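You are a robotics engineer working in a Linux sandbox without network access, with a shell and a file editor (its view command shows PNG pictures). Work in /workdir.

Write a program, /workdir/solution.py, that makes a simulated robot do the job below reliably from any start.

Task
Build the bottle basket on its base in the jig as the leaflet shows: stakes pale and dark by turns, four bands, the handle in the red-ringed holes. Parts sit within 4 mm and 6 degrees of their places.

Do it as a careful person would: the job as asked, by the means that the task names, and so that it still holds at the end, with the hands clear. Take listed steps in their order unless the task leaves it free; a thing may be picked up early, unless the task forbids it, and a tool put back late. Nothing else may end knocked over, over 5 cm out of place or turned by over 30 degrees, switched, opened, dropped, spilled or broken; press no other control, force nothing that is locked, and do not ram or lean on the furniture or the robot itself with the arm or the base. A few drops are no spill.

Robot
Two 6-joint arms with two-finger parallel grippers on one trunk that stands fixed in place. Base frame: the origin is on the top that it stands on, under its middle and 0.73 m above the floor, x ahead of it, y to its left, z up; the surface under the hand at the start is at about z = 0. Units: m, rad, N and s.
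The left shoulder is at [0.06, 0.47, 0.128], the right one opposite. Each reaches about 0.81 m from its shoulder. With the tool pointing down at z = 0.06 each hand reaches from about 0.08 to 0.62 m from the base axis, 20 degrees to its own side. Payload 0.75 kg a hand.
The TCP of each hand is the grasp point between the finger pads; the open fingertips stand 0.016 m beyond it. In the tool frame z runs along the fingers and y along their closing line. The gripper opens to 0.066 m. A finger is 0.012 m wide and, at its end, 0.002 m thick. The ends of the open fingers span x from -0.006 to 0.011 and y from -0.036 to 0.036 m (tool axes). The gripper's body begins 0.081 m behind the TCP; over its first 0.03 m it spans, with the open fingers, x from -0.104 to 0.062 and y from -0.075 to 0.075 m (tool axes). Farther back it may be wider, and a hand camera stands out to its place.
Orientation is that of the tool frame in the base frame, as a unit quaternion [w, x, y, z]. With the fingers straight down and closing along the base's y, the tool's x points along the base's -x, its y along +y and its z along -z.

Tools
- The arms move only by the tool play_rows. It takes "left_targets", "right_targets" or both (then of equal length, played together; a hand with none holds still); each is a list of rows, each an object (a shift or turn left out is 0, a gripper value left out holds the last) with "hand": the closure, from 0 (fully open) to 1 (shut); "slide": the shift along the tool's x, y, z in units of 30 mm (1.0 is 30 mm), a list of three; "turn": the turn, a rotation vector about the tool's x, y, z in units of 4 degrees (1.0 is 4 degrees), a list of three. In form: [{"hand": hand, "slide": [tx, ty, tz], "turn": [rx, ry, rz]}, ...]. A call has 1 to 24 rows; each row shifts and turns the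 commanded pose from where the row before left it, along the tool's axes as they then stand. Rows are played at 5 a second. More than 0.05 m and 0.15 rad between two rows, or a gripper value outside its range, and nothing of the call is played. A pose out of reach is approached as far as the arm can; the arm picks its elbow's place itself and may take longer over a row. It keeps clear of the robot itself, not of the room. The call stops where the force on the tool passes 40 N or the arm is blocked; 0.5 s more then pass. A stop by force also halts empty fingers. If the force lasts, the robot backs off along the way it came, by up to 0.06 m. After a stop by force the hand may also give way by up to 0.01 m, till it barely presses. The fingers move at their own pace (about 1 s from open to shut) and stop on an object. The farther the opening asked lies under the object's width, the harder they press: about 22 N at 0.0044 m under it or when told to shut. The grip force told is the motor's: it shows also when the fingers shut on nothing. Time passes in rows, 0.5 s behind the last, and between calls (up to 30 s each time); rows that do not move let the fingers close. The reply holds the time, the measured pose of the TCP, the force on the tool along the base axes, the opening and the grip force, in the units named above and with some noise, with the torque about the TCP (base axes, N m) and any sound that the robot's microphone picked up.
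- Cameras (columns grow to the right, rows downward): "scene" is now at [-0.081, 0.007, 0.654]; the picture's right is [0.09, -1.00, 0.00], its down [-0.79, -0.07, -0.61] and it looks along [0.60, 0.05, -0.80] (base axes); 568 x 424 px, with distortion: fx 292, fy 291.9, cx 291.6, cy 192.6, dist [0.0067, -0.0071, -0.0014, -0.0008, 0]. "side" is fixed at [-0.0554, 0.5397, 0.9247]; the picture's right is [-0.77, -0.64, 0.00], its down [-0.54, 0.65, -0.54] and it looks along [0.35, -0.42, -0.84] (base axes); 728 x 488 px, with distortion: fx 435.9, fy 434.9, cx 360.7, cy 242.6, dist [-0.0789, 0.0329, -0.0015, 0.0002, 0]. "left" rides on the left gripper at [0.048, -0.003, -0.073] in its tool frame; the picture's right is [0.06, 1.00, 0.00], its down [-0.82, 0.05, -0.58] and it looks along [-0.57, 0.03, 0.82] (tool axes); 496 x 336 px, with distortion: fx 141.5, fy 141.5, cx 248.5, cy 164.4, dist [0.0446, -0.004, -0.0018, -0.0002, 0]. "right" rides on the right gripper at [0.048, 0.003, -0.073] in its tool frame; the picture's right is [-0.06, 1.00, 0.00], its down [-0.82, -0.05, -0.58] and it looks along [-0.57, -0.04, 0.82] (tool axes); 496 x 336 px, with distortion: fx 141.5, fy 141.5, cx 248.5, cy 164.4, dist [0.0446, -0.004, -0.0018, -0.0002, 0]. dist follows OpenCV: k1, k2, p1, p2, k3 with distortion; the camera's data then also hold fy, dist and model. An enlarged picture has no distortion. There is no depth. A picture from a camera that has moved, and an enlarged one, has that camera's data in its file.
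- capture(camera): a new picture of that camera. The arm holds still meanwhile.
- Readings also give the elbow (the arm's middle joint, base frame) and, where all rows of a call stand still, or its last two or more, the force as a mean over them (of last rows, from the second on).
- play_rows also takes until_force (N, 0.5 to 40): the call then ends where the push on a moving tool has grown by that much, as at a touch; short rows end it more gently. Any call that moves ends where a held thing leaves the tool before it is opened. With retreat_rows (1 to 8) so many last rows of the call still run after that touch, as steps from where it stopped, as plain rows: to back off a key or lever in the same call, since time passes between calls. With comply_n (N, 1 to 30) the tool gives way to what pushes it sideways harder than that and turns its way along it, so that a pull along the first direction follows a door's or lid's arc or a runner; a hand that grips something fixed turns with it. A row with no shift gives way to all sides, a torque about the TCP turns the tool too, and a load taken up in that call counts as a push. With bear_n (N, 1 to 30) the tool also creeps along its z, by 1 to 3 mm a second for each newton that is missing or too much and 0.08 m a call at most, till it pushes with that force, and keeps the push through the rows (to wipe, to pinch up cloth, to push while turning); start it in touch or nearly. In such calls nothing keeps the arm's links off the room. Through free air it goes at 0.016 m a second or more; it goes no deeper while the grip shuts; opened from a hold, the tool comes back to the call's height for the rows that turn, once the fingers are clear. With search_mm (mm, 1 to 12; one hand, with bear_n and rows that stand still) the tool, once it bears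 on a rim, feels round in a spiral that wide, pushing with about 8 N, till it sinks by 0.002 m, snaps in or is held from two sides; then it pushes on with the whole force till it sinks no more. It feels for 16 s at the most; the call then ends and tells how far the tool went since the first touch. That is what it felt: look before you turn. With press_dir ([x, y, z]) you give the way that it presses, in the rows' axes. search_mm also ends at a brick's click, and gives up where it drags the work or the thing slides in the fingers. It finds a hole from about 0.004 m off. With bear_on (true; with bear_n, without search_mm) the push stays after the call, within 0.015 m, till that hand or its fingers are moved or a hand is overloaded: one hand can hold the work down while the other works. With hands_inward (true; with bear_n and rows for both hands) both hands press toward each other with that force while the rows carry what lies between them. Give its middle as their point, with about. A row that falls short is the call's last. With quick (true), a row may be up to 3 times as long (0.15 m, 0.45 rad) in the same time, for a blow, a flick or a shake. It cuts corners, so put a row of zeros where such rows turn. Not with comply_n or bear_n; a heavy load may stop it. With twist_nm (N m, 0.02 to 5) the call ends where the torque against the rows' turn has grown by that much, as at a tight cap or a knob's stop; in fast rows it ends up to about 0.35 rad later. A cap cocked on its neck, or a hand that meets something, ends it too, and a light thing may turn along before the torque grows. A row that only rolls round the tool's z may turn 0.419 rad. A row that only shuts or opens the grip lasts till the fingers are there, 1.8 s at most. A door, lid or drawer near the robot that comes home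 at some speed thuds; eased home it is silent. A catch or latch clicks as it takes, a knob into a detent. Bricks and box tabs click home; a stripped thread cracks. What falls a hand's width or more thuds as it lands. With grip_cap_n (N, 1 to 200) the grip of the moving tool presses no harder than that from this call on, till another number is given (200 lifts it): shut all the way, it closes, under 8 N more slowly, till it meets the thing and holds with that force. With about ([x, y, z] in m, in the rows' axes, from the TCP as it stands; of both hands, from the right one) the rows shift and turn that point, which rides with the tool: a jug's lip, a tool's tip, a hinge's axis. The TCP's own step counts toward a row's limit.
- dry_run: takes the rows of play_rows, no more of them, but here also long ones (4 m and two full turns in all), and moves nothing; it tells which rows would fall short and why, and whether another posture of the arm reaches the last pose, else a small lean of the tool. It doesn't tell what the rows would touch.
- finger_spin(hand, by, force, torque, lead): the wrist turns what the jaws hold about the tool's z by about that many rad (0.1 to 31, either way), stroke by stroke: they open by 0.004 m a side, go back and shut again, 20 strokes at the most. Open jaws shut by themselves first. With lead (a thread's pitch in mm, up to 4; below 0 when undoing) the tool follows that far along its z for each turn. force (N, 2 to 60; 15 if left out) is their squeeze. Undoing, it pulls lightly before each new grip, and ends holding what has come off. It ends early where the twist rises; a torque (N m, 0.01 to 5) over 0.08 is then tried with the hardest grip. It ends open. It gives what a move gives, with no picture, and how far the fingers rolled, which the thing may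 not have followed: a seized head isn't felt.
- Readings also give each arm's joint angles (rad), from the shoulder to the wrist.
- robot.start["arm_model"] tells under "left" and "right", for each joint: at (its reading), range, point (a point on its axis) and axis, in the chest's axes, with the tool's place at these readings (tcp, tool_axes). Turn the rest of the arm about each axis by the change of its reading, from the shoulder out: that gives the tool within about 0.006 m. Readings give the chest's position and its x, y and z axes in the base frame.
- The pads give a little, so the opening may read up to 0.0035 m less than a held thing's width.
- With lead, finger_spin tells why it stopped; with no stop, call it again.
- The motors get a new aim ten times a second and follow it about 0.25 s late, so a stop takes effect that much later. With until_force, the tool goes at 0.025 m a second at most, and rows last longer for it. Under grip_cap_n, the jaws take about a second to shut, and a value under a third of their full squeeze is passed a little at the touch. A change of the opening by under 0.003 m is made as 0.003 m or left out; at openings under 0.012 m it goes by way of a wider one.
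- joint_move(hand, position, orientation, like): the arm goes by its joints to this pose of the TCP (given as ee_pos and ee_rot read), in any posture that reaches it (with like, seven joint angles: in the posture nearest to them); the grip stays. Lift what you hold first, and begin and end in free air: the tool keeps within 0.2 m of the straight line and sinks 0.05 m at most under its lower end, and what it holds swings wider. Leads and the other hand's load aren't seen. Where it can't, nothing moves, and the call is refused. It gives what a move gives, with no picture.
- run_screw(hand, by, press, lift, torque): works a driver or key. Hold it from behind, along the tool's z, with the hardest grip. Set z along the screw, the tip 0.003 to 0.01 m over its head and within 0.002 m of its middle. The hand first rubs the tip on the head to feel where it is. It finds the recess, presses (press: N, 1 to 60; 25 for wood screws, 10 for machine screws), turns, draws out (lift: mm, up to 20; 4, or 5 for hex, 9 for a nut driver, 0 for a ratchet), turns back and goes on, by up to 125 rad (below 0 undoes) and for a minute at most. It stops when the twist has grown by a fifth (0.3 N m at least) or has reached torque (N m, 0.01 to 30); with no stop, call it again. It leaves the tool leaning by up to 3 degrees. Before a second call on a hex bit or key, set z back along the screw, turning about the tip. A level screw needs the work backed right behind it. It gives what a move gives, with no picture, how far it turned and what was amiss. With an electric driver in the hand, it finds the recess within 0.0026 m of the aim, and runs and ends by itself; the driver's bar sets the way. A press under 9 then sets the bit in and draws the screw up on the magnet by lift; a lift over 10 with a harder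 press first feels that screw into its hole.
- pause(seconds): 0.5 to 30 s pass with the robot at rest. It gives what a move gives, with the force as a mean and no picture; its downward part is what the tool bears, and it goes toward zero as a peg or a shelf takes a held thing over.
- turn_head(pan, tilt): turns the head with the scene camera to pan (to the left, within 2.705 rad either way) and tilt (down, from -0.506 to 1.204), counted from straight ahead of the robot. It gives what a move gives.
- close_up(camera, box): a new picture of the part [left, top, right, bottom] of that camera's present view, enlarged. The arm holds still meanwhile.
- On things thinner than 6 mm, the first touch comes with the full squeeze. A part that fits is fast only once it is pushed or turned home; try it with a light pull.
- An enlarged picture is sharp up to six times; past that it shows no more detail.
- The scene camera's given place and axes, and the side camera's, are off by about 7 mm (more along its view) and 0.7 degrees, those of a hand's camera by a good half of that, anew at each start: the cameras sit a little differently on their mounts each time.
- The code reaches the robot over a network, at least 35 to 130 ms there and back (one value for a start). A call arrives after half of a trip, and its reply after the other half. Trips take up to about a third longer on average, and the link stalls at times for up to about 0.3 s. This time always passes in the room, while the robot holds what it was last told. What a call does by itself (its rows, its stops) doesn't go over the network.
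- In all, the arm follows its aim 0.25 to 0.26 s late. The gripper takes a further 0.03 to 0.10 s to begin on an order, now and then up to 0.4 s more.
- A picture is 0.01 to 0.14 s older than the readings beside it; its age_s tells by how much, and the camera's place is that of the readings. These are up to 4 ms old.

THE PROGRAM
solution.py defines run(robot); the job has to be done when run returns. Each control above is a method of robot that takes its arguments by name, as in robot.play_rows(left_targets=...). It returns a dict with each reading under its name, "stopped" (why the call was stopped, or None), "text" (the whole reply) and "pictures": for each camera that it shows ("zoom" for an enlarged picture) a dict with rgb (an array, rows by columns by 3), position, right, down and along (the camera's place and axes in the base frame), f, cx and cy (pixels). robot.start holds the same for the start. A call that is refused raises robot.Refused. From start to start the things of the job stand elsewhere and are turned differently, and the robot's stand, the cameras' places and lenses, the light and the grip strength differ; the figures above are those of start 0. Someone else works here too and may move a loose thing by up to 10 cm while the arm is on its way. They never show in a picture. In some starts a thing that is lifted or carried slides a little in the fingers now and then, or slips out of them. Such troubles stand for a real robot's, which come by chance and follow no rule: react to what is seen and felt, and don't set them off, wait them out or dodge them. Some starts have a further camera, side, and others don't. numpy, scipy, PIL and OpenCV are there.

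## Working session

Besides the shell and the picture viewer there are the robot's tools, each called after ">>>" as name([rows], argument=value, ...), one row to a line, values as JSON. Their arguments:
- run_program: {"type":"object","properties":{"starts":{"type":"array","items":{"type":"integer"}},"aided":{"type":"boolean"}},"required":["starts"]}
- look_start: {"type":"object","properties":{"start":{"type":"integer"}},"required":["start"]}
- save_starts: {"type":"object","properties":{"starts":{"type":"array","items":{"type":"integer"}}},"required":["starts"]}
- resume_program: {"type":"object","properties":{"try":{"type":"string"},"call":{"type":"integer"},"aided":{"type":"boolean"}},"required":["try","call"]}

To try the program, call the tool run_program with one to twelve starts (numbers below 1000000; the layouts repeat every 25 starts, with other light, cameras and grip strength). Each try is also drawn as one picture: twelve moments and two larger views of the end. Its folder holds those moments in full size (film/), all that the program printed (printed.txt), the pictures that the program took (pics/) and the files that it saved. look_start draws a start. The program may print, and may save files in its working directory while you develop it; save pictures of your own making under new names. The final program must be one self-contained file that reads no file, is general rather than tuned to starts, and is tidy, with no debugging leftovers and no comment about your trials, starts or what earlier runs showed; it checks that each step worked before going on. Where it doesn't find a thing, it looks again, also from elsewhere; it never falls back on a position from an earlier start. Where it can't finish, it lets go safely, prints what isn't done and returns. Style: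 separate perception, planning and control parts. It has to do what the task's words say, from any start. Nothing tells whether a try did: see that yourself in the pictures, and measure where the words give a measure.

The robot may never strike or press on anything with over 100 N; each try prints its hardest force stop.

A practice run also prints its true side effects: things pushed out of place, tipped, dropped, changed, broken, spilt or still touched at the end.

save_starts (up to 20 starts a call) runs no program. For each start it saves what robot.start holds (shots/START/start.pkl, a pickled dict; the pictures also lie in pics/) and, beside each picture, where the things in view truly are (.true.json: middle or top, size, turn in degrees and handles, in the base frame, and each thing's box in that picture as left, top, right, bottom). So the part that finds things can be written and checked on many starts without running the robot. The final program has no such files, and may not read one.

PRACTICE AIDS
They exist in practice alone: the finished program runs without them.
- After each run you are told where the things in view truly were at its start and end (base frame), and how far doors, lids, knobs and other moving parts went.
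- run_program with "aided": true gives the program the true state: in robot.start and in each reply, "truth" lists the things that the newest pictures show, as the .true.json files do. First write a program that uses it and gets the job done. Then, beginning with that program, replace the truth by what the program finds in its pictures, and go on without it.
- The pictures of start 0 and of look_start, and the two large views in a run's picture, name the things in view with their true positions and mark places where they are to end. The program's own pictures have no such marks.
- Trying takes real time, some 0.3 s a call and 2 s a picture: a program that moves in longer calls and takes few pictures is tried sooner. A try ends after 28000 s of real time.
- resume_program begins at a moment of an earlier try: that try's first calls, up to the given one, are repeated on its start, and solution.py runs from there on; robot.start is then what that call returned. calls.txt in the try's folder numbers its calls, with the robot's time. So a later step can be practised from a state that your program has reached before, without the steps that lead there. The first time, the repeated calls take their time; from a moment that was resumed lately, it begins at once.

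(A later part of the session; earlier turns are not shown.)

```bash
cd /workdir && cat src/20_calibration.py src/30_perception_base.py
```

```text
# ======================================================================================
# Calibration
# ======================================================================================

MARK_NOISE = 0.00015            # of a hole's measured centre


def mark_errors(view, frame, marks, seen):
    """How far the marks lie from where they were seen, in units of the noise."""
    distance = np.linalg.norm(marks - view.eye, axis=1, keepdims=True)
    error = (view.project(marks, frame) - view.project(seen)) / view.focal * distance / MARK_NOISE
    return softened(error.ravel())


def softened(error):
    """Errors rescaled so that far outliers weigh little in a least-squares fit."""
    return np.sign(error) * np.sqrt(9.0 * np.log1p(error * error / 9.0))


class ArmModel:
    """Where a hand and its camera truly are for given joint readings.

    The unknowns are the joints' zero errors, the sag of shoulder and elbow, the camera's seat
    and the place of the arm's stand. Each picture of known marks refines them.
    """

    PRIOR = np.r_[[0.02] * 3, [0.05] * 3, [0.02] * 2, [0.004] * 3, [0.008] * 3,
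                  0.02, 0.02, 0.002, 0.003, 0.003, 0.01]
    PLAY = np.r_[[0.0003] * 3, [0.001] * 3]      # what is left unexplained in any one posture

    def __init__(self, kinematics, camera_seat):
        self.kinematics = kinematics
        self.camera_seat = camera_seat
        self.values = np.zeros(len(self.PRIOR))
        self.weight = np.diag(1 / self.PRIOR)    # square root of the information matrix
        self.play = np.zeros(6)

    def tool(self, joints, values=None, play=None):
        values = self.values if values is None else values
        points = self.kinematics.skeleton(joints)[0]
        levers = np.linalg.norm((points[4] - points[1:3])[:, :2], axis=1)
        bent = joints + values[:6]
        bent[1:3] += values[6:8] * (levers - (0.45, 0.3))
        stand = pose(self.kinematics.shoulder)
        placed = stand @ small_pose(values[14:20]) @ inverse(stand) @ self.kinematics.forward(bent)
        return placed @ small_pose(self.play if play is None else play)

    def seat(self, values=None):
        """The camera's pose in the tool frame."""
        return self.camera_seat @ small_pose((self.values if values is None else values)[8:14])

    def joints_for(self, target, seed):
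        """The readings at which the tool is truly at the target, or None."""
        joints = np.array(seed, float)
        for _ in range(3):
            wanted = self.kinematics.forward(joints) @ inverse(self.tool(joints)) @ target
            joints = self.kinematics.solve(wanted, joints)
            if joints is None:
                return None
        return joints

    def learn(self, joints, view, marks, seen, keep=True):
        """Fits the model to marks seen by the hand camera; returns the corrected view."""
        count = len(self.values)

        def camera(x):
            return self.tool(joints, x[:count], x[count:]) @ self.seat(x[:count])

        def errors(x):
            return np.r_[self.weight @ (x[:count] - self.values), x[count:] / self.PLAY,
                         mark_errors(view, camera(x), marks, seen)]

        fit = least_squares(errors, np.r_[self.values, self.play], x_scale=0.001, max_nfev=30)
        if keep:
            covariance = np.linalg.inv(fit.jac.T @ fit.jac)[:count, :count]
            self.weight = np.linalg.cholesky(np.linalg.inv(covariance)).T
            self.values, self.play = fit.x[:count], fit.x[count:]
        return view.placed(camera(fit.x))


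def fit_fixed_camera(view, marks, seen):
    """The view moved so that the marks appear where they were seen."""
    def errors(x):
        return np.r_[x / np.r_[[0.03] * 3, [0.012] * 3],
                     mark_errors(view, view.frame @ small_pose(x), marks, seen)]
    return view.placed(view.frame @ small_pose(least_squares(errors, np.zeros(6), x_scale=0.001).x))


# ======================================================================================
# Perception: the base and its holes
# ======================================================================================

@dataclass
class Base:
    centre: np.ndarray
    angle: float                # of hole 0, a red-ringed one

    @property
    def holes(self):
        return circle(at_height(self.centre, HOLE_PLANE), HOLE_CIRCLE, HOLE_COUNT, self.angle)

    @property
    def outline(self):
        return circle(at_height(self.centre, BASE_TOP), BASE_RADIUS + 0.008)


def disc_kernel(inner, outer):
    ticks = np.arange(-int(outer), int(outer) + 1)
    radius = np.hypot(*np.meshgrid(ticks, ticks))
    kernel = ((radius >= inner) & (radius <= outer)).astype(np.float32)
    return kernel / kernel.sum()


def mean_around(image, inner, outer):
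    return cv2.filter2D(image.astype(np.float32), -1, disc_kernel(inner, outer))


def redness(colours):
    return np.log((colours[..., 0] + 8) / (colours[..., 1] + 8))


def best_peaks(score, count, apart):
    """The indices of the highest local maxima of an array."""
    peaks = np.argwhere(score == ndimage.maximum_filter(score, size=apart))
    return [tuple(p) for p in peaks[np.argsort(-score[tuple(peaks.T)])[:count]]]


def base_candidates(view, step=0.004):
    """Places on the table that look like the brown disc on its paler jig, best first."""
    grid = level_grid([0.3, 0.0, BASE_TOP], 0.5, step)
    red = redness(view.colours(grid)) * view.shows(grid)
    radius = BASE_RADIUS / step
    score = mean_around(np.minimum(red, 0.6), 0, 0.85 * radius) \
        - 0.5 * mean_around(np.clip(red, 0, 0.6), 1.15 * radius, 1.3 * radius)
    return [grid[p] for p in best_peaks(score, 3, int(radius))]


def match_hole_ring(view, centre, angles, step=0.001):
    """Searches the base's plane for the ring of holes. Returns its holes as seen, and a score."""
    grid = level_grid(at_height(centre, HOLE_PLANE), 0.11, step)
    colours = view.colours(grid)
    around = mean_around(colours[..., 0], 5.5, 7.5)
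    dark = np.clip(1 - mean_around(colours[..., 0], 0, 2.8) / (around + 5), 0, 0.6) * view.shows(grid)
    dark = cv2.GaussianBlur(cv2.dilate(dark.astype(np.float32), np.ones((3, 3))), (0, 0), 1.2)
    red = redness(colours)
    ringed = np.clip(mean_around(red, 5, 7) - mean_around(red, 9, 12), 0, 0.3) * (dark > 0.2)
    ringed = cv2.dilate(ringed.astype(np.float32), np.ones((5, 5)))
    middle, reach = len(grid) // 2, 42
    best = (-1.0, None)
    for angle, scale in itertools.product(angles, (0.93, 0.965, 1.0, 1.035, 1.07)):
        offsets = circle((0, 0, 0), HOLE_CIRCLE * scale, HOLE_COUNT, angle)
        windows = [np.s_[i - reach:i + reach + 1, j - reach:j + reach + 1]
                   for i, j in middle + np.round(offsets[:, :2] / step).astype(int)]
        score = sum(dark[w] for w in windows) + 3 * sum(ringed[windows[k]] for k in HANDLE_HOLES)
        i, j = np.unravel_index(score.argmax(), score.shape)
        if score[i, j] > best[0]:
            best = (score[i, j], grid[middle + i - reach, middle + j - reach] + offsets)
    return best[1], best[0] / HOLE_COUNT


def locate_hole(view, guess, tolerance, step=0.00025):
    """The centre of the round, dark bore near the guess, or None."""
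    grid = level_grid(guess, HOLE_RADIUS + tolerance + 0.002, step)
    red = cv2.GaussianBlur(view.colours(grid)[..., 0], (0, 0), 1.0)
    wood, bore = np.percentile(red, 65), np.percentile(red, 4)
    if bore > 0.5 * wood:
        return None
    limit = 0.62 * bore + 0.38 * wood
    labels, count = ndimage.label(ndimage.binary_fill_holes(red < limit))
    for label in range(1, count + 1):
        blob = labels == label
        points = grid[blob]
        area = len(points) * step ** 2 / (np.pi * HOLE_RADIUS ** 2)
        if not 0.6 < area < 1.4 or not view.shows(points, margin=2).all():
            continue
        centre = points.mean(0)
        roundness = np.linalg.norm(points - centre, axis=1).max() / (HOLE_RADIUS * np.sqrt(area))
        if roundness < 1.2 and np.linalg.norm(centre - guess) < tolerance:
            return centre
    return None


def locate_holes(view, holes, guesses, tolerance):
    """Those of the holes that show near their guesses, and where they show."""
    found = [(hole, locate_hole(view, guess, tolerance)) for hole, guess in zip(holes, guesses)]
    found = [(hole, seen) for hole, seen in found if seen is not None]
    return np.array([f[0] for f in found]).reshape(-1, 3), np.array([f[1] for f in found]).reshape(-1, 3)


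def find_base(view, guess):
    """The base in an enlarged picture and the camera levelled by it, or None."""
    ring, score = match_hole_ring(view, guess, np.radians(np.arange(0, 180, 2.5)))
    if score < 0.3:
        return None
    base = Base(at_height(ring.mean(0), BASE_TOP), bearing(ring[0] - ring[8]))
    marks, seen = locate_holes(view, base.holes, ring, 0.005)
    if len(marks) < 12:
        return None
    return base, fit_fixed_camera(view, marks, seen)
```

```bash
cd /workdir && cat src/32_perception_rods.py src/34_perception_bands.py
```

```text
# ======================================================================================
# Perception: rods (stakes and the handle's legs)
# ======================================================================================

@dataclass
class Sighting:
    """A point of a part, given in the part's frame, was seen to lie on a plane."""
    point: np.ndarray
    through: np.ndarray
    normal: np.ndarray
    noise: float


def fit_part(guess, spread, sightings):
    """The pose near the guess that best explains the sightings, and the misfit in sigmas."""
    def errors(x):
        frame = guess @ small_pose(x)
        return np.r_[x / spread, [(apply(frame, s.point) - s.through) @ s.normal / s.noise
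                                  for s in sightings]]
    fit = least_squares(errors, np.zeros(6), x_scale=0.001)
    return guess @ small_pose(fit.x), float(np.linalg.norm(fit.fun))


def slopes(view, grid, axis, step):
    """The change of log colour per millimetre along one axis of a grid of points."""
    image = np.log(view.colours(grid) + 12)
    return ndimage.gaussian_filter1d(image, 0.00025 / step, axis=axis, order=1) * 0.001 / step


def edge_score(slope):
    """From 0 for no edge towards 1 for a strong one."""
    strength = np.linalg.norm(slope, axis=-1)
    return strength / (strength + 0.2)


def ticks_within(reach, step):
    return np.arange(-round(reach / step), round(reach / step) + 1) * step


def sight_rod(view, frame, ends, slack, radius=STAKE_RADIUS, step=0.0001):
    """Traces a rod between two points of its axis, each of which may be off by its slack.

    Returns the two sightings and how clearly both flanks showed, from 0 to 1.
    """
    start, end = apply(frame, ends)
    across = unit(np.cross(end - start, start - view.eye))
    shares = np.linspace(0, 1, 40)
    shares = shares[view.shows(start + shares[:, None] * (end - start), margin=3)]
    if len(shares) < 15:
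        return [], 0.0
    offsets = ticks_within(max(slack) + radius + 0.001, step)
    strip = start + shares[:, None, None] * (end - start) + offsets[:, None] * across
    edges = edge_score(slopes(view, strip, 1, step))
    width = round(radius / step)
    one, other = np.roll(edges, width, axis=1), np.roll(edges, -width, axis=1)
    greenish = np.clip((-0.05 - redness(view.colours(strip))) / 0.1, 0, 1)     # no rod is
    flanks = (one + other + 2 * np.minimum(one, other)) / 4 - 0.5 * edges - 0.5 * greenish
    first, last = np.meshgrid(*[ticks_within(s, step) for s in slack], indexing="ij")
    columns = np.round((first[..., None] + shares * (last - first)[..., None] - offsets[0]) / step)
    score = flanks[np.arange(len(shares)), columns.astype(int)].mean(-1)
    best = np.unravel_index(score.argmax(), score.shape)
    seen = np.array([start + first[best] * across, end + last[best] * across])
    normal = unit(np.cross(*(seen - view.eye)))
    return [Sighting(point, view.eye, normal, 0.0002) for point in ends], float(score[best])


def end_outline(sine, radius):
    """Points and normals round a rod's tapered end, whose axis meets the view at this sine."""
    cosine = np.sqrt(max(1 - sine * sine, 0.01))
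    angles = np.linspace(-np.pi / 2, np.pi / 2, 61)
    normals = np.stack([np.cos(angles), np.sin(angles)], axis=1)
    ellipse = unit(normals * (cosine, 1)) * (cosine, 1)
    rings = np.array([(radius - TAPER_WIDTH) * ellipse, radius * ellipse - (TAPER_LENGTH * sine, 0)])
    points = rings[(rings * normals).sum(-1).argmax(0), np.arange(len(angles))]
    points = np.vstack([points[0] - (0.002, 0), points, points[-1] - (0.002, 0)])
    lengths = np.r_[0, np.cumsum(np.linalg.norm(np.diff(points, axis=0), axis=1) + 1e-9)]
    stations = np.linspace(0, lengths[-1], 33)
    points = np.stack([np.interp(stations, lengths, column) for column in points.T], axis=1)
    return points, unit(np.gradient(points, axis=0))[:, ::-1] * (1, -1)


def sight_end(view, frame, end, outward, slack, radius=STAKE_RADIUS, step=0.0001):
    """Finds where a traced rod ends. Returns the sighting and how clearly it showed."""
    centre, axis = apply(frame, end), frame[:3, :3] @ outward
    ray = unit(centre - view.eye)
    across = unit(np.cross(axis, ray))
    along = np.cross(ray, across)
    lengths, widths = ticks_within(slack + 0.012, step), ticks_within(radius + 0.001, step)
    grid = centre + lengths[:, None, None] * along + widths[:, None] * across
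    lengthwise, crosswise = slopes(view, grid, 0, step), slopes(view, grid, 1, step)
    shifts = ticks_within(slack, step)

    def edges_at(points, normals):
        rows = np.round((shifts[:, None] + points[:, 0] - lengths[0]) / step).astype(int)
        columns = np.round((points[:, 1] - widths[0]) / step).astype(int)
        return edge_score(lengthwise[rows, columns] * normals[:, :1]
                          + crosswise[rows, columns] * normals[:, 1:])

    inside = np.stack([np.arange(-0.011, -0.004, 0.0003), np.zeros(24)], axis=1)
    score = edges_at(*end_outline(axis @ along, radius)).mean(1) \
        - 0.5 * edges_at(inside, np.tile([1.0, 0.0], (len(inside), 1))).max(1)
    score[~view.shows(centre + (shifts[:, None] + 0.002) * along)] = 0.0
    seen = centre + shifts[score.argmax()] * along
    return [Sighting(end, view.eye, unit(np.cross(seen - view.eye, across)), 0.0003)], float(score.max())


SHADES = {
    "dark": lambda colours: -np.log(colours.sum(-1) + 30),
    "pale": lambda colours: 3 * np.log(colours[..., 0] + 30) - 2 * np.log(colours[..., 2] + 30),
    "handle": redness,
}
UPRIGHT_HEIGHTS = {             # from and to which height a rod shows, and where it must not
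    "dark": (0.032, 0.128, (0.006, 0.016, 0.139, 0.148)),
    "pale": (0.050, 0.128, (0.139, 0.148)),
    "handle": (0.040, 0.130, (0.015, 0.026)),
}
UPRIGHT_PATTERNS = {
    "dark": np.array([(x, y, 0) for x in (-0.5, 0.5) for y in (-1, 0, 1)]) * (*RACK_PITCH, 0),
    "pale": np.array([(x, y, 0) for x in (-0.5, 0.5) for y in (-1.5, -0.5, 0.5, 1.5)]) * (*RACK_PITCH, 0),
    "handle": np.array([(0, -HOLE_CIRCLE, 0), (0, HOLE_CIRCLE, 0)]),
}


def upright_score(view, grid, shade, heights):
    """For each place of a level grid, how much it looks as if a rod of this shade stood there."""
    aside = 1.8 * STAKE_RADIUS * unit(np.cross(UP, grid - view.eye))
    total = 0.0
    for z in heights:
        points = at_height(grid, z)
        middle, left, right = (SHADES[shade](view.colours(points + k * aside)) for k in (0, -1, 1))
        total = total + np.clip((middle - np.maximum(left, right)) / 0.25, 0, 1) * view.shows(points)
    return total / len(heights)


def match_pattern(score, grid, pattern, angles):
    """The places, in a rigid level pattern, with the best mean score, and that score."""
    step = grid[1, 0, 0] - grid[0, 0, 0]
    best = (-np.inf, None)
    for angle in angles:
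        offsets = pattern @ turn(angle * UP).T
        total = sum(ndimage.shift(score, -np.round(offset[:2] / step), order=0) for offset in offsets)
        peak = np.unravel_index(total.argmax(), total.shape)
        if total[peak] > best[0]:
            best = (total[peak], grid[peak] + offsets)
    return best[1], best[0] / len(pattern)


def find_uprights(view, centre, reach, step, shade):
    """The feet of the stakes in a rack, or of the handle in its block, and a score."""
    grid = level_grid(at_height(centre, 0.0), reach, step)
    low, high, beyond = UPRIGHT_HEIGHTS[shade]
    score = upright_score(view, grid, shade, np.linspace(low, high, 9)) \
        - 0.4 * upright_score(view, grid, shade, beyond)
    on_wood = redness(view.colours(at_height(grid, RACK_TOP))) > np.median(redness(view.colours(grid))) + 0.2
    score += 0.3 * mean_around(on_wood, 0, 0.012 / step)
    score = ndimage.uniform_filter(ndimage.maximum_filter(score, size=2 if step > 0.002 else 3), size=3)
    return match_pattern(score, grid, UPRIGHT_PATTERNS[shade], np.radians(np.arange(-90, 90, 3)))


# ======================================================================================
# Perception: bands
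# ======================================================================================
# A band's frame lies in the middle of its lower rim.

def band_wall(count=48, z=BAND_HEIGHT / 2):
    return circle(z * UP, BAND_RADIUS, count)


def band_candidates(view, centre, reach=0.7, step=0.003):
    """Places where a ring of a band's size stands out from the table within and around it."""
    grid = level_grid(at_height(centre, BAND_HEIGHT / 2), reach, step)
    colours = np.log(view.colours(grid) + 20)
    image = np.dstack([0.5 * colours.mean(-1), 2 * (colours[..., 0] - colours[..., 1])])
    image = cv2.GaussianBlur(image, (0, 0), 0.7) * view.shows(grid)[..., None]

    def ring(radius):
        return np.array([np.roll(image, -np.round(offset[:2] / step).astype(int), axis=(0, 1))
                         for offset in circle((0, 0, 0), radius, 24)])

    wall, inside, outside = (ring(BAND_RADIUS + by) for by in (0, -0.022, 0.022))
    contrast = np.minimum(np.linalg.norm(wall - inside, axis=-1), np.linalg.norm(wall - outside, axis=-1))
    score = np.clip(contrast / 0.35, 0, 1).mean(0) - np.linalg.norm(inside - inside.mean(0), axis=-1).mean(0)
    return [(at_height(grid[p], 0.0), float(score[p])) for p in best_peaks(score, 8, int(0.06 / step))]


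def band_colour(view, frame):
    """Tells black, striped and red bands apart, by their wall against the ground within."""
    wall = view.colours(apply(frame, band_wall(240))[None])[0]
    ground = np.median(view.colours(apply(frame, circle((0, 0, 0), 0.035))[None])[0], axis=0)
    if np.median(redness(wall)) > 0.42:
        return "red"
    return "striped" if np.percentile(wall[:, 0], 85) > 0.85 * ground[1] else "black"


def wall_profiles(view, frame, offsets, blockers):
    """Across a band's wall, at places all round it: how well both its edges fit each offset.

    Returns those places in the band's frame, the directions of the offsets, and the scores.
    """
    places = band_wall()
    points = apply(frame, places)
    seen = view.shows(points, margin=6)
    if len(blockers):
        seen &= segment_distance(blockers, np.tile(view.eye, (len(points), 1)), points).min(0) > 0.01
    places, points = places[seen], points[seen]
    outward, up = unit(level(places)) @ frame[:3, :3].T, frame[:3, 2]
    tangent = np.cross(up, outward)
    across = unit(np.cross(tangent, points - view.eye))
    half = np.abs(across @ up) * (BAND_HEIGHT - BAND_WALL) / 2 + BAND_WALL / 2
    along = np.linspace(-0.004, 0.004, 9)[:, None, None, None]
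    middle = points[:, None] + offsets[:, None] * across[:, None] + along * tangent[:, None] \
        - along ** 2 / (2 * BAND_RADIUS) * outward[:, None]
    step = offsets[1] - offsets[0]
    one, other = (edge_score(slopes(view, middle + (side * half[:, None] * across)[:, None], 2, step).mean(0))
                  for side in (-1, 1))
    return places, across, (one + other + np.minimum(one, other)) / 3


def fit_band(views, guess, pivot, spread, blockers=()):
    """The pose of a band near the guess, and how clearly its wall showed, from 0 to 1.

    The spread tells how far it may be shifted and turned about the pivot, in its own frame.
    """
    offsets, random = ticks_within(0.02, 0.0002), np.random.default_rng(0)
    frame, total, score = guess, np.zeros(6), 0.0
    for reach, blurs in ((1.3, (0.002, 0.0015, 0.001, 0.0007, 0.0004)), (0.15, (0.0005, 0.0003, 0.0002))):
        found = [wall_profiles(view, frame, offsets, blockers) for view in views]
        places, across, profiles = (np.concatenate(part) for part in zip(*found))
        if len(places) < 10:
            return guess, 0.0
        across = across @ frame[:3, :3]
        effect = np.hstack([across, np.cross(places - pivot, across)])
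        mean, covariance = np.zeros(6), np.diag((reach * spread) ** 2)
        for blur in blurs:
            tries = random.multivariate_normal(mean, covariance, 3000)
            columns = np.clip(np.round((tries @ effect.T - offsets[0]) / 0.0002), 0, len(offsets) - 1)
            smooth = ndimage.gaussian_filter1d(profiles, blur / 0.0002, axis=1)
            scores = smooth[np.arange(len(places)), columns.astype(int)].mean(1)
            best = np.argsort(0.001 * (((total + tries) / spread) ** 2).sum(1) - scores)[:60]
            mean, covariance, score = tries[best].mean(0), 2 * np.cov(tries[best].T), scores[best].mean()
        total += mean
        frame = guess @ pose(pivot) @ small_pose(total) @ pose(-pivot)
    return frame, float(score)
```

```bash
cd /workdir && cat src/40_planning.py src/50_control.py
```

```text
# ======================================================================================
# Planning
# ======================================================================================

FINGER_END = 0.016              # beyond the TCP
FULL_OPENING = 0.066
WRIST_REACH = 0.586             # from the shoulder
ELBOW_ROOM = 0.025              # how far an elbow may stand out sideways beyond its shoulder


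def box_surface(low, high, spacing):
    ticks = [np.linspace(a, b, int(np.ceil((b - a) / spacing)) + 1) for a, b in zip(low, high)]
    points = np.stack(np.meshgrid(*ticks, indexing="ij"), axis=-1).reshape(-1, 3)
    return points[(np.isclose(points, low) | np.isclose(points, high)).any(1)]


def finger_surface():
    """Points on the finger that lies towards +y, with the gripper shut."""
    rings = []
    for back in np.arange(0, 0.081, 0.004):
        half_width = 0.007 + 0.32 * min(back, 0.07)
        z = FINGER_END - back
        rings.append(box_surface((-half_width, 0.04 * back, z),
                                 (half_width, min(0.002 + 0.38 * back, 0.023), z + 1e-4), 0.005)[::2])
    return np.vstack(rings)


FINGER = finger_surface()
GRIPPER_BODY = np.vstack([
    box_surface((-0.036, -0.078, -0.112), (0.032, 0.078, -0.072), 0.01),        # rail
    box_surface((-0.036, -0.032, -0.210), (0.032, 0.032, -0.112), 0.012),       # motor
    box_surface((0.020, -0.011, -0.092), (0.064, 0.011, -0.070), 0.008),        # camera
    box_surface((-0.125, -0.030, -0.150), (-0.036, 0.030, -0.095), 0.015)])     # bracket


def gripper_surface(opening):
    finger = FINGER + (0, opening / 2, 0)
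    return np.vstack([finger, finger * (1, -1, 1), GRIPPER_BODY])


def stake_axis(frame):
    """The two ends of a stake, whose frame lies in its top."""
    return apply(frame, [(0, 0, 0), (0, 0, -STAKE_LENGTH)])


def clearance(points, rods):
    """The gap between points and rods, which are given by their two ends."""
    if len(rods) == 0:
        return 1.0
    rods = np.asarray(rods)
    return float(segment_distance(points, rods[:, 0], rods[:, 1]).min()) - STAKE_RADIUS


def sight_gap(eye, target, rods):
    """How far beside an upright target the other rods appear, at the target's distance."""
    if len(rods) == 0:
        return 1.0
    ahead = level(target - eye)
    others = level(np.asarray(rods).mean(1) - eye)
    depth = others @ unit(ahead) / np.linalg.norm(ahead)
    beside = np.abs(others @ np.cross(UP, unit(ahead)))
    gaps = (beside - STAKE_RADIUS) / np.maximum(depth, 1e-3) - STAKE_RADIUS
    return float(np.where((depth > 0.15) & (depth < 1.7), gaps, 1.0).min())


class Reach:
    """The postures that an arm may use."""

    def __init__(self, model):
        self.model = model
        self.kinematics = model.kinematics
        self.shoulder = model.kinematics.shoulder

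    def facing(self, point):
        return bearing(point - self.shoulder)

    def allows(self, joints):
        points, _, _ = self.kinematics.skeleton(joints)
        low, high = self.kinematics.limits.T
        outward = (points[2, 1] - self.shoulder[1]) * np.sign(self.shoulder[1])
        return bool((joints > low + 0.1).all() and (joints < high - 0.1).all() and joints[4] > 0.25
                    and abs(joints[3]) < 1.5 and outward < ELBOW_ROOM
                    and np.linalg.norm(points[4] - self.shoulder) < WRIST_REACH)

    def posture(self, target):
        """The joint angles, with the elbow up and the wrist bent down, for a tool pose, or None."""
        wrist = apply(target, (0, 0, -0.2))
        if np.linalg.norm(wrist - self.shoulder) > WRIST_REACH + 0.02:
            return None
        seed = np.array([0.0, 0.1, 1.4, 0.0, 1.2, 0.0])
        tool = self.kinematics.forward(seed)
        seed[0] = wrapped(self.facing(wrist) - self.facing(tool[:3, 3])) * self.kinematics.axes[0, 2]
        tool = self.kinematics.forward(seed)
        across = tool[:3, :3].T @ target[:3, 1]
        seed[5] = np.arctan2(-across[0], across[1])
        joints = self.model.joints_for(target, seed)
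        return joints if joints is not None and self.allows(joints) else None


# ======================================================================================
# Control
# ======================================================================================

class Trouble(Exception):
    """A step of the job could not be done."""


class Link:
    """The robot and its newest readings."""

    def __init__(self, robot):
        self.robot = robot
        self.readings = robot.start

    def call(self, tool, **arguments):
        reply = getattr(self.robot, tool)(**arguments)
        if "left_ee_pos" in reply:
            self.readings = reply
        return reply

    def capture(self, camera):
        return View(self.call("capture", camera=camera)["pictures"][camera])

    def close_up(self, camera, box):
        return View(self.call("close_up", camera=camera, box=box)["pictures"]["zoom"])


class Arm:
    """Moves one arm to true poses, making up for its joints' friction and sag."""

    LAG = np.array([0.002, 0.009, 0.005, 0.002, 0.002, 0.005])      # behind the aim, after a move

    def __init__(self, link, side):
        self.link, self.side = link, side
        start = link.readings
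        chest = pose(start["chest position"], np.array(start["chest axes"]).T)
        self.kinematics = Kinematics(start["arm_model"][side], chest)
        self.lens = View(start["pictures"][side])
        self.model = ArmModel(self.kinematics, inverse(self.read_pose()) @ self.lens.given)
        self.reach = Reach(self.model)
        self.joints = self.read_joints()
        self.aim = self.joints.copy()
        self.sag = np.array([0.0, 0.004, 0.0, 0.0, 0.003, 0.0])
        self.trend = np.zeros(6)

    def reading(self, name):
        return self.link.readings[f"{self.side}_{name}"]

    def read_pose(self):
        w, x, y, z = self.reading("ee_rot")
        return pose(self.reading("ee_pos"), Rotation.from_quat([x, y, z, w]).as_matrix())

    def read_joints(self):
        """The joint readings, sharpened by the finer reading of the tool's position."""
        joints = np.array(self.reading("joint angles"))[Kinematics.JOINTS]
        jacobian, tool = self.kinematics.jacobian(joints)
        read = self.read_pose()
        error = np.r_[read[:3, 3] - tool[:3, 3], turn_vector(read[:3, :3] @ tool[:3, :3].T)]
        weight = np.r_[[7.0] * 3, [0.7] * 3]
        rows = weight[:, None] * jacobian
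        return joints + np.linalg.solve(rows.T @ rows + np.eye(6), rows.T @ (weight * error))

    @property
    def pose(self):
        return self.model.tool(self.joints)

    @property
    def opening(self):
        return self.reading("opening")

    def play(self, aims, **options):
        """Plays rows through these joint aims. Returns why the robot stopped, if it did."""
        frames = [self.kinematics.forward(aim) for aim in [self.aim, *aims]]
        rows = []
        for before, after in zip(frames, frames[1:]):
            step = inverse(before) @ after
            pieces = int(max(np.linalg.norm(step[:3, 3]) / 0.048, np.linalg.norm(turn_vector(step)) / 0.145)) + 1
            for piece in range(pieces):
                step = inverse(blend(before, after, piece / pieces)) @ blend(before, after, (piece + 1) / pieces)
                rows.append({"slide": (step[:3, 3] / 0.03).tolist(),
                             "turn": (np.degrees(turn_vector(step)) / 4).tolist()})
        for first in range(0, len(rows), 24):
            reply = self.link.call("play_rows", **{f"{self.side}_targets": rows[first:first + 24]}, **options)
            self.joints = self.read_joints()
            if reply["stopped"]:
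                self.aim = self.joints.copy()
                return reply["stopped"]
            if "out of reach" in reply["text"]:
                self.aim_here()
                return "out of reach"
        self.aim = np.array(aims[-1])
        return None

    def aim_here(self):
        """Sets the commanded pose to the present one."""
        self.aim = self.joints.copy()
        self.link.call("joint_move", hand=self.side, position=self.reading("ee_pos"),
                       orientation=self.reading("ee_rot"), like=self.reading("joint angles"))
        self.joints = self.read_joints()

    def drive(self, postures, learning=0.25):
        """Goes through these postures in free air and learns from where the joints come to rest."""
        aims, before = [], self.joints
        for posture in postures:
            self.trend = np.clip(self.trend + (posture - before) / (0.7 * self.LAG + 0.002), -1, 1)
            aims.append(posture - self.sag + self.trend * self.LAG)
            before = posture
        stopped = self.play(aims)
        if stopped:
            raise Trouble(f"the {self.side} arm was stopped: {stopped}")
        self.sag = np.clip(self.sag + learning * (self.joints - postures[-1]), -0.03, 0.03)

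    def swing(self, target, step=0.035):
        """Goes to a pose by the shortest way of the joints."""
        goal = self.reach.posture(target)
        if goal is None:
            raise Trouble(f"a place is beyond the {self.side} arm's reach")
        count = self.steps_to(target, step)
        self.drive([self.joints + (goal - self.joints) * (k + 1) / count for k in range(count)])

    def move(self, target, step=0.02):
        """Goes to a pose in a straight line."""
        self.drive(self.line_to(target, step))

    def steps_to(self, target, step):
        change = inverse(self.pose) @ target
        return int(max(np.linalg.norm(change[:3, 3]), np.linalg.norm(turn_vector(change)) / 4) / step) + 1

    def line_to(self, target, step):
        start, count, postures = self.pose, self.steps_to(target, step), [self.joints]
        for k in range(count):
            postures.append(self.model.joints_for(blend(start, target, (k + 1) / count), postures[-1]))
            if postures[-1] is None:
                raise Trouble(f"a way leaves the {self.side} arm's reach")
        return postures[1:]

    def line_up(self, target, point, height, tolerance, tries=30):
        """Hovers so that lowering the shoulder alone takes a point of the tool to its target place.

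        The joints stick and slip, so the aim is corrected until they happen to rest well.
        """
        place = apply(target, point)
        goal = self.model.joints_for(target, self.joints)
        if goal is None:
            raise Trouble(f"a place is beyond the {self.side} arm's reach")
        fall = self.kinematics.jacobian(goal, place)[0][:3, 1]
        goal[1] += height / fall[2]
        for attempt in range(tries):
            error = apply(self.pose, point) - place
            aside = np.linalg.norm(error - fall * error[2] / fall[2])
            if aside < tolerance * (1 + attempt / tries) and abs(error[2] - height) < 0.003:
                return True
            near = np.linalg.norm(error - height * UP) < 0.008
            self.drive([goal] if near else self.line_to(self.model.tool(goal), 0.01), 0.5 if near else 0.25)
        return False

    def lower(self, point, z, firm_until=None, step=0.004):
        """Lowers the shoulder alone, while the other joints stick, till a point is down at z.

        Below firm_until something may be in the way, so it goes on in short steps and gives up
        when they bring no progress. Returns the height reached.
        """
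        height = apply(self.pose, point)[2]
        fall = self.kinematics.jacobian(self.joints, apply(self.pose, point))[0][2, 1]
        shoulder = np.eye(6)[1]
        self.trend[1] = -np.sign(fall)
        first = self.joints[1] + (max(z, firm_until or z) - height) / fall
        change = first - self.sag[1] + self.trend[1] * self.LAG[1] - self.aim[1]
        count = int(abs(change * fall) / step) + 1
        stopped = self.play([self.aim + shoulder * change * (k + 1) / count for k in range(count)])
        heights = [apply(self.pose, point)[2]]
        while not stopped and heights[-1] > z + 0.0015 and len(heights) < 20:
            if len(heights) > 3 and heights[-4] - heights[-1] < 0.0015:
                break
            stopped = self.play([self.aim - shoulder * 0.003 / fall])
            heights.append(apply(self.pose, point)[2])
        return heights[-1]

    def grip(self, opening, **options):
        rows = [{"hand": float(np.clip(1 - opening / FULL_OPENING, 0, 1))}]
        self.link.call("play_rows", **{f"{self.side}_targets": rows}, **options)
        self.joints = self.read_joints()

    def look(self, points):
        """An enlarged picture of these points from the hand's camera, at its true pose."""
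        box = self.lens.placed(self.pose @ self.model.seat()).box_around(points)
        view = self.link.close_up(self.side, box)
        joints = self.kinematics.solve(view.given @ inverse(self.model.camera_seat), self.joints)
        self.joints = self.joints if joints is None else joints
        return view.placed(self.pose @ self.model.seat())


class Head:
    """The head camera, with the correction of its mounting error."""

    def __init__(self, link):
        self.link = link
        self.correction = np.eye(4)
        self.lens = View(link.readings["pictures"]["scene"])

    def corrected(self, view):
        return view.placed(view.given @ self.correction)

    def survey(self):
        self.lens = self.link.capture("scene")
        return self.corrected(self.lens)

    def look(self, points):
        return self.corrected(self.link.close_up("scene", self.corrected(self.lens).box_around(points)))

    def face(self, point):
        ahead = point - self.lens.eye
        tilt = np.arctan2(-ahead[2], np.linalg.norm(ahead[:2]))
        self.link.call("turn_head", pan=bearing(ahead), tilt=float(np.clip(tilt, 0.0, 1.2)))
        return self.survey()
```

```bash
cd /workdir && cat j1.py dev_rec.py replay.py t8.py t9.py mont.py
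```

```text
TOP, TIP = np.zeros(3), np.array([0, 0, -STAKE_LENGTH])
SWIVELS = np.radians([0, 8, -8, 16, -16, 24, -24, 32, -32, 40, -40])
CALIBRATION_VIEWS = [(0, 35, 5, 0.0, 0.31), (30, 30, 5, 0.3, 0.29), (-30, 30, 5, -0.3, 0.29), (0, 15, 15, 0.0, 0.27),
                     (45, 20, 10, -0.3, 0.25), (-45, 20, 10, 0.3, 0.25), (0, 45, -2, 0.0, 0.24), (20, 40, 0, -0.4, 0.24), (-20, 40, 0, 0.4, 0.24)]

def stake_hold(lean):
    axes = leaning(0, lean)
    return pose(-0.010 * UP - 0.006 * axes[:, 2], axes)

class Job:
    def __init__(self, robot):
        self.link = Link(robot)
        self.arms = {side: Arm(self.link, side) for side in ("left", "right")}
        self.head = Head(self.link)
        self.stakes = {}

    def park(self, arm):
        azimuth = -0.17 * np.sign(arm.reach.shoulder[1])
        arm.swing(pose(at_height(arm.reach.shoulder + 0.35 * heading(azimuth), 0.31), leaning(azimuth, 0.4)))

    def survey(self):
        view = self.head.survey()
        for guess in base_candidates(view):
            found = find_base(self.head.look(Base(guess, 0).outline + 0 * UP), guess)
            if found: break
        self.base, placed = found
        self.head.correction = inverse(placed.given) @ placed.frame
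        view = self.head.corrected(view)
        self.feet = {}
        for shade in ("dark", "pale", "handle"):
            feet, score = find_uprights(view, self.base.centre, 0.45, 0.003, shade)
            near = self.head.look(np.vstack([circle(feet.mean(0) + z * UP, 0.08) for z in (0, 0.15)]))
            feet, score2 = find_uprights(near, feet.mean(0), 0.085, 0.001, shade)
            self.feet[shade] = list(feet); print(shade, mm(feet.mean(0) - self.base.centre), round(score, 2), round(score2, 2))

    def rods(self):
        rods = [[at_height(f, 0.132), f] for shade in ("dark", "pale") for f in self.feet[shade]]
        rods += [stake_axis(f) for f in self.stakes.values()]
        a, b = self.feet["handle"]
        arch = [(a + b) / 2 + (a - b) / 2 * np.cos(t) + (0.15 + 0.058 * np.sin(t)) * UP for t in np.linspace(0, np.pi, 7)]
        line = [a, *arch, b]
        return rods + [list(p) for p in zip(line, line[1:])]

    def sight_holes(self, arm, view, wide=False):
        free = [k for k in range(HOLE_COUNT) if k not in self.stakes]
        holes = self.base.holes
        if wide:
            ring, score = match_hole_ring(view, self.base.centre, self.base.angle + np.radians(np.arange(-10, 11, 2.5)))
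            marks, seen = locate_holes(view, holes, ring, 0.005)
            view = arm.model.learn(arm.joints, view, marks, seen, keep=False)
        marks, seen = locate_holes(view, holes[free], holes[free], 0.004)
        if len(marks) == 0: print('no holes'); return view
        print('(%d %.1f)' % (len(marks), 1e3 * np.linalg.norm((seen - marks).mean(0))), end=' ')
        return arm.model.learn(arm.joints, view, marks, seen)

    def calibrate(self, arm):
        facing = arm.reach.facing(self.base.centre); n = 0
        for swivel, lean, ahead, aside, height in CALIBRATION_VIEWS:
            for more in range(0, 25, 5):
                axes = leaning(facing + np.radians(swivel), np.radians(lean + more))
                ray = axes @ (-np.tan(np.radians(ahead - more / 2)), aside, 1.0)
                eye = self.base.centre + ray * (height - BASE_TOP) / ray[2]
                target = pose(eye - axes @ arm.model.camera_seat[:3, 3], axes)
                if arm.reach.posture(target) is not None and clearance(apply(target, gripper_surface(0.066)), self.rods()) > 0.03 and target[2, 3] > 0.175:
                    arm.swing(target)
                    self.sight_holes(arm, arm.look(self.base.outline), wide=n < 3); n += 1
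                    break
        print(arm.side, n, mm(arm.model.values))

    def stance(self, arm, top, hold, opening, rods, lifts, sighted):
        best = (-1, None)
        for swivel in SWIVELS:
            frame = pose(top, turn((arm.reach.facing(top) + swivel) * UP))
            tool = frame @ hold
            gap = clearance(apply(tool, gripper_surface(opening)), rods)
            sight = sight_gap(apply(tool, arm.model.seat()[:3, 3]), top, rods) if sighted else 1.0
            score = 2 * min(gap, 0.006) + 0.5 * min(sight, 0.008) - 0.003 * abs(swivel)
            if score > best[0] and all(arm.reach.posture(shifted(tool, z * UP)) is not None for z in lifts):
                best = (score, frame, gap, sight, swivel)
        return best

    def over(self, arm, frame, held, z):
        frame = shifted(frame, (z - apply(frame, TIP)[2]) * UP)
        for extra in np.radians(np.arange(0, 41, 5)):
            tool = frame @ pose(TIP) @ pose(rotation=turn([0, -extra, 0])) @ pose(-TIP) @ inverse(held)
            if arm.reach.posture(tool) is not None: return tool
        raise Trouble('no way over')

    def measure_racked(self, arm, frame):
        view = arm.look(apply(frame, [(0, 0.015, 0.02), (0, -0.015, 0.02), (0, 0, -0.09)]))
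        spread = np.array([0.004, 0.004, 0.001, 0.015, 0.015, 0.001])
        s, c = sight_rod(view, frame, np.array([(0, 0, -0.006), (0, 0, -0.08)]), (0.008, 0.008))
        f, _ = fit_part(frame, spread, s)
        s2, c2 = sight_end(view, f, TOP, UP, 0.006)
        f, misfit = fit_part(frame, spread, s + s2)
        print('racked', mm((inverse(frame) @ f)[:3, 3]), '%.2f %.2f %.1f' % (c, c2, misfit), end=' ')
        return pose(f[:3, 3], frame[:3, :3])

    def measure_held(self, arm, held, base=True):
        frame = arm.pose @ held
        view = arm.look(np.vstack([apply(frame, [(0, 0, 0.012), (-0.02, 0, -0.14), (0.02, 0, -0.126)])]))
        if base: view = self.sight_holes(arm, view)
        frame = arm.pose @ held
        spread = np.array([0.002, 0.001, 0.004, 0.02, 0.05, 0.001])
        s, c = sight_rod(view, frame, np.array([(0, 0, -0.03), (0, 0, -0.12)]), (0.003, 0.006))
        f, _ = fit_part(frame, spread, s)
        s1, c1 = sight_end(view, f, TOP, UP, 0.007)
        f, _ = fit_part(frame, spread, s + s1)
        s2, c2 = sight_end(view, f, TIP, -UP, 0.007) if base else ([], 0)
        f, misfit = fit_part(frame, spread, s + s1 + s2)
        print('held', mm(apply(inverse(frame) @ f, [TOP, TIP]) - [TOP, TIP]), '%.2f %.2f %.2f %.1f' % (c, c1, c2, misfit), end=' ')
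        return inverse(arm.pose) @ f

    def set_stake(self, arm, shade, index, miss=np.zeros(3)):
        hole = self.base.holes[index]
        foot = min(self.feet[shade], key=lambda f: np.linalg.norm(f - arm.reach.shoulder))
        self.feet[shade] = [f for f in self.feet[shade] if f is not foot]
        rods = self.rods(); options = []
        for lean in np.radians([25, 30, 35, 40]):
            hold = stake_hold(lean)
            pick = self.stance(arm, at_height(foot, 0.132), hold, 0.020, rods, (0, 0.04), True)
            place = self.stance(arm, at_height(hole, 0.142), hold, 0.014, rods, (0, 0.025), False)
            options.append((pick[0] + place[0] - 0.005 * lean, lean, hold, pick, place))
        _, lean, hold, pick, place = max(options, key=lambda o: o[0])
        print('\n', ncall(), shade, index, 'lean %d' % np.degrees(lean), mm(pick[2:]), mm(place[2:3]), end=' ')
        frame = pick[1]
        arm.swing(shifted(frame @ hold, 0.065 * UP))
        arm.grip(0.020)
        arm.move(shifted(frame @ hold, 0.036 * UP))
        frame = self.measure_racked(arm, frame)
        n = ncall(); ok = arm.line_up(frame @ hold, np.zeros(3), 0.028, 0.0012); print('lu', ncall() - n, ok, end=' ')
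        arm.lower(np.zeros(3), (frame @ hold)[2, 3], step=0.007)
        print('at', mm((inverse(frame) @ arm.pose)[:3, 3] - hold[:3, 3]), end=' ')
        arm.grip(0.0); print('op', arm.opening, end=' ')
        held = inverse(arm.pose) @ frame; held[1, 3] = 0
        arm.move(shifted(arm.pose, 0.03 * UP), 0.008)
        arm.move(self.over(arm, frame, held, 0.15))
        frame = place[1]
        middle = pose(self.base.centre, frame[:3, :3])
        arm.swing(self.over(arm, middle, held, 0.155))
        for attempt in range(4):
            arm.move(self.over(arm, middle, held, 0.05))
            print('\n    ', end='')
            if arm.opening < 0.003: print('LOST', arm.opening); return
            held = self.measure_held(arm, held)
            tip = apply(held, TIP)
            target = pose(at_height(hole + miss, BASE_TOP) - TIP, frame[:3, :3]) @ inverse(held)
            arm.move(shifted(target, 0.018 * UP))
            n = ncall(); ok = arm.line_up(target, tip, 0.007, 0.0008); print('lu', ncall() - n, ok, mm(apply(arm.pose, tip) - hole), end=' ')
            n = ncall(); z = arm.lower(tip, BASE_TOP - 0.009, overrun=0.002); print('low', ncall() - n, mm(apply(arm.pose, tip) - hole), end=' ')
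            held = self.measure_held(arm, held, False)
            if apply(arm.pose @ held, TIP)[2] < BASE_TOP - 0.005: break
            print('MISS', end=' ')
            arm.move(shifted(arm.pose, 0.025 * UP), 0.01)
        arm.grip(0.014)
        arm.move(shifted(arm.pose, 0.03 * UP), 0.01)
        self.stakes[index] = pose(at_height(hole, 0.136))
        self.head.look(apply(self.stakes[index], [TIP - 0.02 * UP, TOP])); print(truth_near(self.link, shade, hole), end=' ')

def run(robot):
    job = Job(robot)
    for arm in job.arms.values(): job.park(arm)
    job.survey(); print(job.base)
    for side, shade, holes in (("right", "dark", (2, 4, 6, 10, 12, 14)), ("left", "pale", range(1, 16, 2))):
        arm = job.arms[side]
        job.calibrate(arm)
        for index in sorted(holes, key=lambda k: -np.linalg.norm(job.base.holes[k] - arm.reach.shoulder)):
            job.set_stake(arm, shade, index)
        job.park(arm)
    job.head.look(np.vstack([job.base.outline, job.base.outline + 0.12 * UP]))
    _pickle.dump(dict(base=(job.base.centre, job.base.angle), feet=job.feet, stakes=job.stakes, corr=job.head.correction, arms={k: (a.model.values, a.model.weight, a.aim, a.sag) for k, a in job.arms.items()}, start=robot.start, n=ncall()), open('state.pkl', 'wb'))


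# ---- development only ----
import pickle as _pickle, traceback as _tb
np.set_printoptions(precision=4, suppress=True, linewidth=160)
class _Recorder:
    def __init__(s, robot):
        s._r = robot; s.start = robot.start; s.Refused = robot.Refused; s.log = []
    def __getattr__(s, name):
        def call(**k):
            try: r = getattr(s._r, name)(**k)
            except s.Refused as e:
                s.log.append((name, k, {'refused': str(e)})); raise
            c = dict(r); c['pictures'] = {n: {a: b for a, b in p.items() if a != 'rgb'} for n, p in r.get('pictures', {}).items()}
            s.log.append((name, k, c)); return r
        return call
_run = run
_REC = [None]
def run(robot):
    if getattr(robot, 'replaying', 0) is True:
        _REC[0] = robot; return _run(robot)
    rec = _REC[0] = _Recorder(robot)
    try: _run(rec)
    finally: _pickle.dump((robot.start, rec.log), open('rec.pkl', 'wb'))
def mm(v): return '[' + ' '.join('%.1f' % (a * 1e3) for a in np.ravel(v)) + ']'
def ncall(): return len(_REC[0].log)
def truth_near(link, name, near):
    t = [t for t in link.readings.get('truth', []) if name in t['name']]
    if not t: return None
    t = min(t, key=lambda t: np.linalg.norm(np.array(t['centre']) - near)); return t['centre'], t['tilt'], t['foot_top_z']
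import pickle,glob,cv2,sys,numpy as np
class Refused(Exception): pass
class Done(BaseException): pass
class Replay:
    replaying=True; Refused=Refused
    def __init__(s,d,upto=None):
        s.start,s.all=pickle.load(open(d+'/rec.pkl','rb')); s.log=[]; s.upto=upto or len(s.all)
        s.files=[f for f in sorted(glob.glob(d+'/pics/*.png'),key=lambda f:(int(f.split('/')[-1].split('_')[0]),f)) if not f.split('/')[-1].startswith('000')]
        s.index={}; k=0
        for i,(n,a,r) in enumerate(s.all):
            for c in sorted(r.get('pictures',{})): s.index[i,c]=s.files[k] if k<len(s.files) else None; k+=1
    def reply(s,i):
        n,a,r=s.all[i]; r=dict(r); r['pictures']={c:dict(p,rgb=cv2.imread(s.index[i,c])[:,:,::-1].copy()) for c,p in r.get('pictures',{}).items()}; return r
    def __getattr__(s,name):
        def call(**k):
            i=len(s.log)
            if i>=s.upto: raise Done()
            if s.all[i][0]!=name: print('DIVERGED at',i,name,s.all[i][0]); raise Done()
            s.log.append(s.all[i])
            if 'refused' in s.all[i][2]: raise Refused(s.all[i][2]['refused'])
            return s.reply(i)
        return call
def load_program(path):
    g={'__name__':'sol'}; import types; m=types.ModuleType('sol'); sys.modules['sol']=m; exec(compile(open(path).read(),path,'exec'),m.__dict__); return m
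def replay(d,path=None,hook=None,upto=None):
    m=load_program(path or d+'/solution.py'); r=Replay(d,upto)
    if hook: hook(m,r)
    try: m.run(r)
    except Done: pass
    return m,r
if __name__=='__main__': replay(sys.argv[1],sys.argv[2] if len(sys.argv)>2 else None)
import sys,io,contextlib
from replay import *
from PIL import Image
ims=[]; lines=[]
def overlay(m,view,frames,text='',size=330):
    im=view.picture['rgb'].copy()
    for f,c in frames:
        ac=m.unit(np.cross(f[:3,2],f[:3,3]-view.eye))
        for s in (-1,1):
            p=view.project(m.apply(f,np.linspace([0,0,0],[0,0,-0.126],30))+s*0.0035*ac)
            for u in p: cv2.circle(im,(int(u[0]+.5),int(u[1]+.5)),1,c,-1)
    cv2.putText(im,text,(3,14),0,0.5,(255,0,255),1); return im
def sheet(ims,cols,out='v/a.png',w=None):
    if w: ims=[cv2.resize(i,(w,int(i.shape[0]*w/i.shape[1])),interpolation=cv2.INTER_AREA) for i in ims]
    H=max(i.shape[0] for i in ims);W=max(i.shape[1] for i in ims); M=np.zeros((H*((len(ims)+cols-1)//cols),W*cols,3),np.uint8)
    for k,i in enumerate(ims): M[k//cols*H:k//cols*H+i.shape[0],k%cols*W:k%cols*W+i.shape[1]]=i
    cv2.imwrite(out,M[...,::-1])
def hook(m,r):
    last={}
    lk=m.Arm.look
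    def look(s,p): last['v']=lk(s,p); return last['v']
    m.Arm.look=look
    mr=m.Job.measure_racked
    def racked(s,arm,frame):
        f=mr(s,arm,frame)
        if arm.side=='left': ims.append(overlay(m,last['v'],[(frame,(0,0,255)),(f,(255,0,0))],str(len(r.log))))
        return f
    m.Job.measure_racked=racked
    lo=m.Arm.lower; pl=m.Arm.play
    def play(s,aims,**k):
        q0=s.joints.copy(); o=pl(s,aims,**k)
        if last.get('low') is not None: lines[-1]+=' | z %.1f dq %s e2 %d F %.1f'%((m.apply(s.pose,last['low'])[2]-0.026)*1e3,' '.join('%d'%round(x) for x in (s.joints-q0)*1e3),(s.joints-s.aim)[1]*1e3,s.reading('contact_force')[2])
        return o
    def lower(s,point,z,**k):
        if z<0.05: last['low']=point; lines.append('%d %s z %.1f e2 %d'%(len(r.log),s.side[0],(m.apply(s.pose,point)[2]-0.026)*1e3,(s.joints-s.aim)[1]*1e3))
        o=lo(s,point,z,**k); last['low']=None; return o
    m.Arm.lower=lower; m.Arm.play=play
if __name__=='__main__':
    with contextlib.redirect_stdout(io.StringIO()): replay(sys.argv[1],hook=hook,upto=430)
    print('\n'.join(lines)); sheet(ims,4)
from t1 import *
for f in ('32_perception_rods','34_perception_bands'): exec(open(f'src/{f}.py').read())
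for s in (1,3,6,16):
    d=f'runs/008_start{s}'; P=load(d); v=View(P['scene_full']); c=base_candidates(v); base,sv=find_base(View(P['sc_base']),c[0]); v=v.placed(sv.frame)
    t=time.time(); C=band_candidates(v,base.centre-[0.1,0,0]); print(s,round(time.time()-t,2))
    for p,sc in C[:6]:
        t=time.time(); f,c=fit_band([v],pose(p),np.zeros(3),np.array([0.004,0.004,0.0005,0.003,0.003,0.001])); print('  ',p,round(sc,2),f[:3,3],round(c,2),band_colour(v,f),round(time.time()-t,2))
import sys,glob
from PIL import Image, ImageDraw
def mont(files,out='v/a.png',cols=3,w=None,label=True):
    ims=[Image.open(f).convert('RGB') for f in files]
    if w: ims=[i.resize((w,int(i.height*w/i.width)),Image.LANCZOS) for i in ims]
    W=max(i.width for i in ims);H=max(i.height for i in ims)
    M=Image.new('RGB',(W*min(cols,len(ims)),H*((len(ims)+cols-1)//cols)))
    for k,(i,f) in enumerate(zip(ims,files)):
        if label: ImageDraw.Draw(i).text((3,3),f.split('/')[-1],fill=(255,0,255))
        M.paste(i,((k%cols)*W,(k//cols)*H))
    M.save(out)
if __name__=='__main__':
    d=sys.argv[1]; cols=int(sys.argv[2]); w=int(sys.argv[3]) or None
    mont([f for n in sys.argv[4:] for f in sorted(glob.glob(f'{d}/{n}.png'))],cols=cols,w=w)
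```

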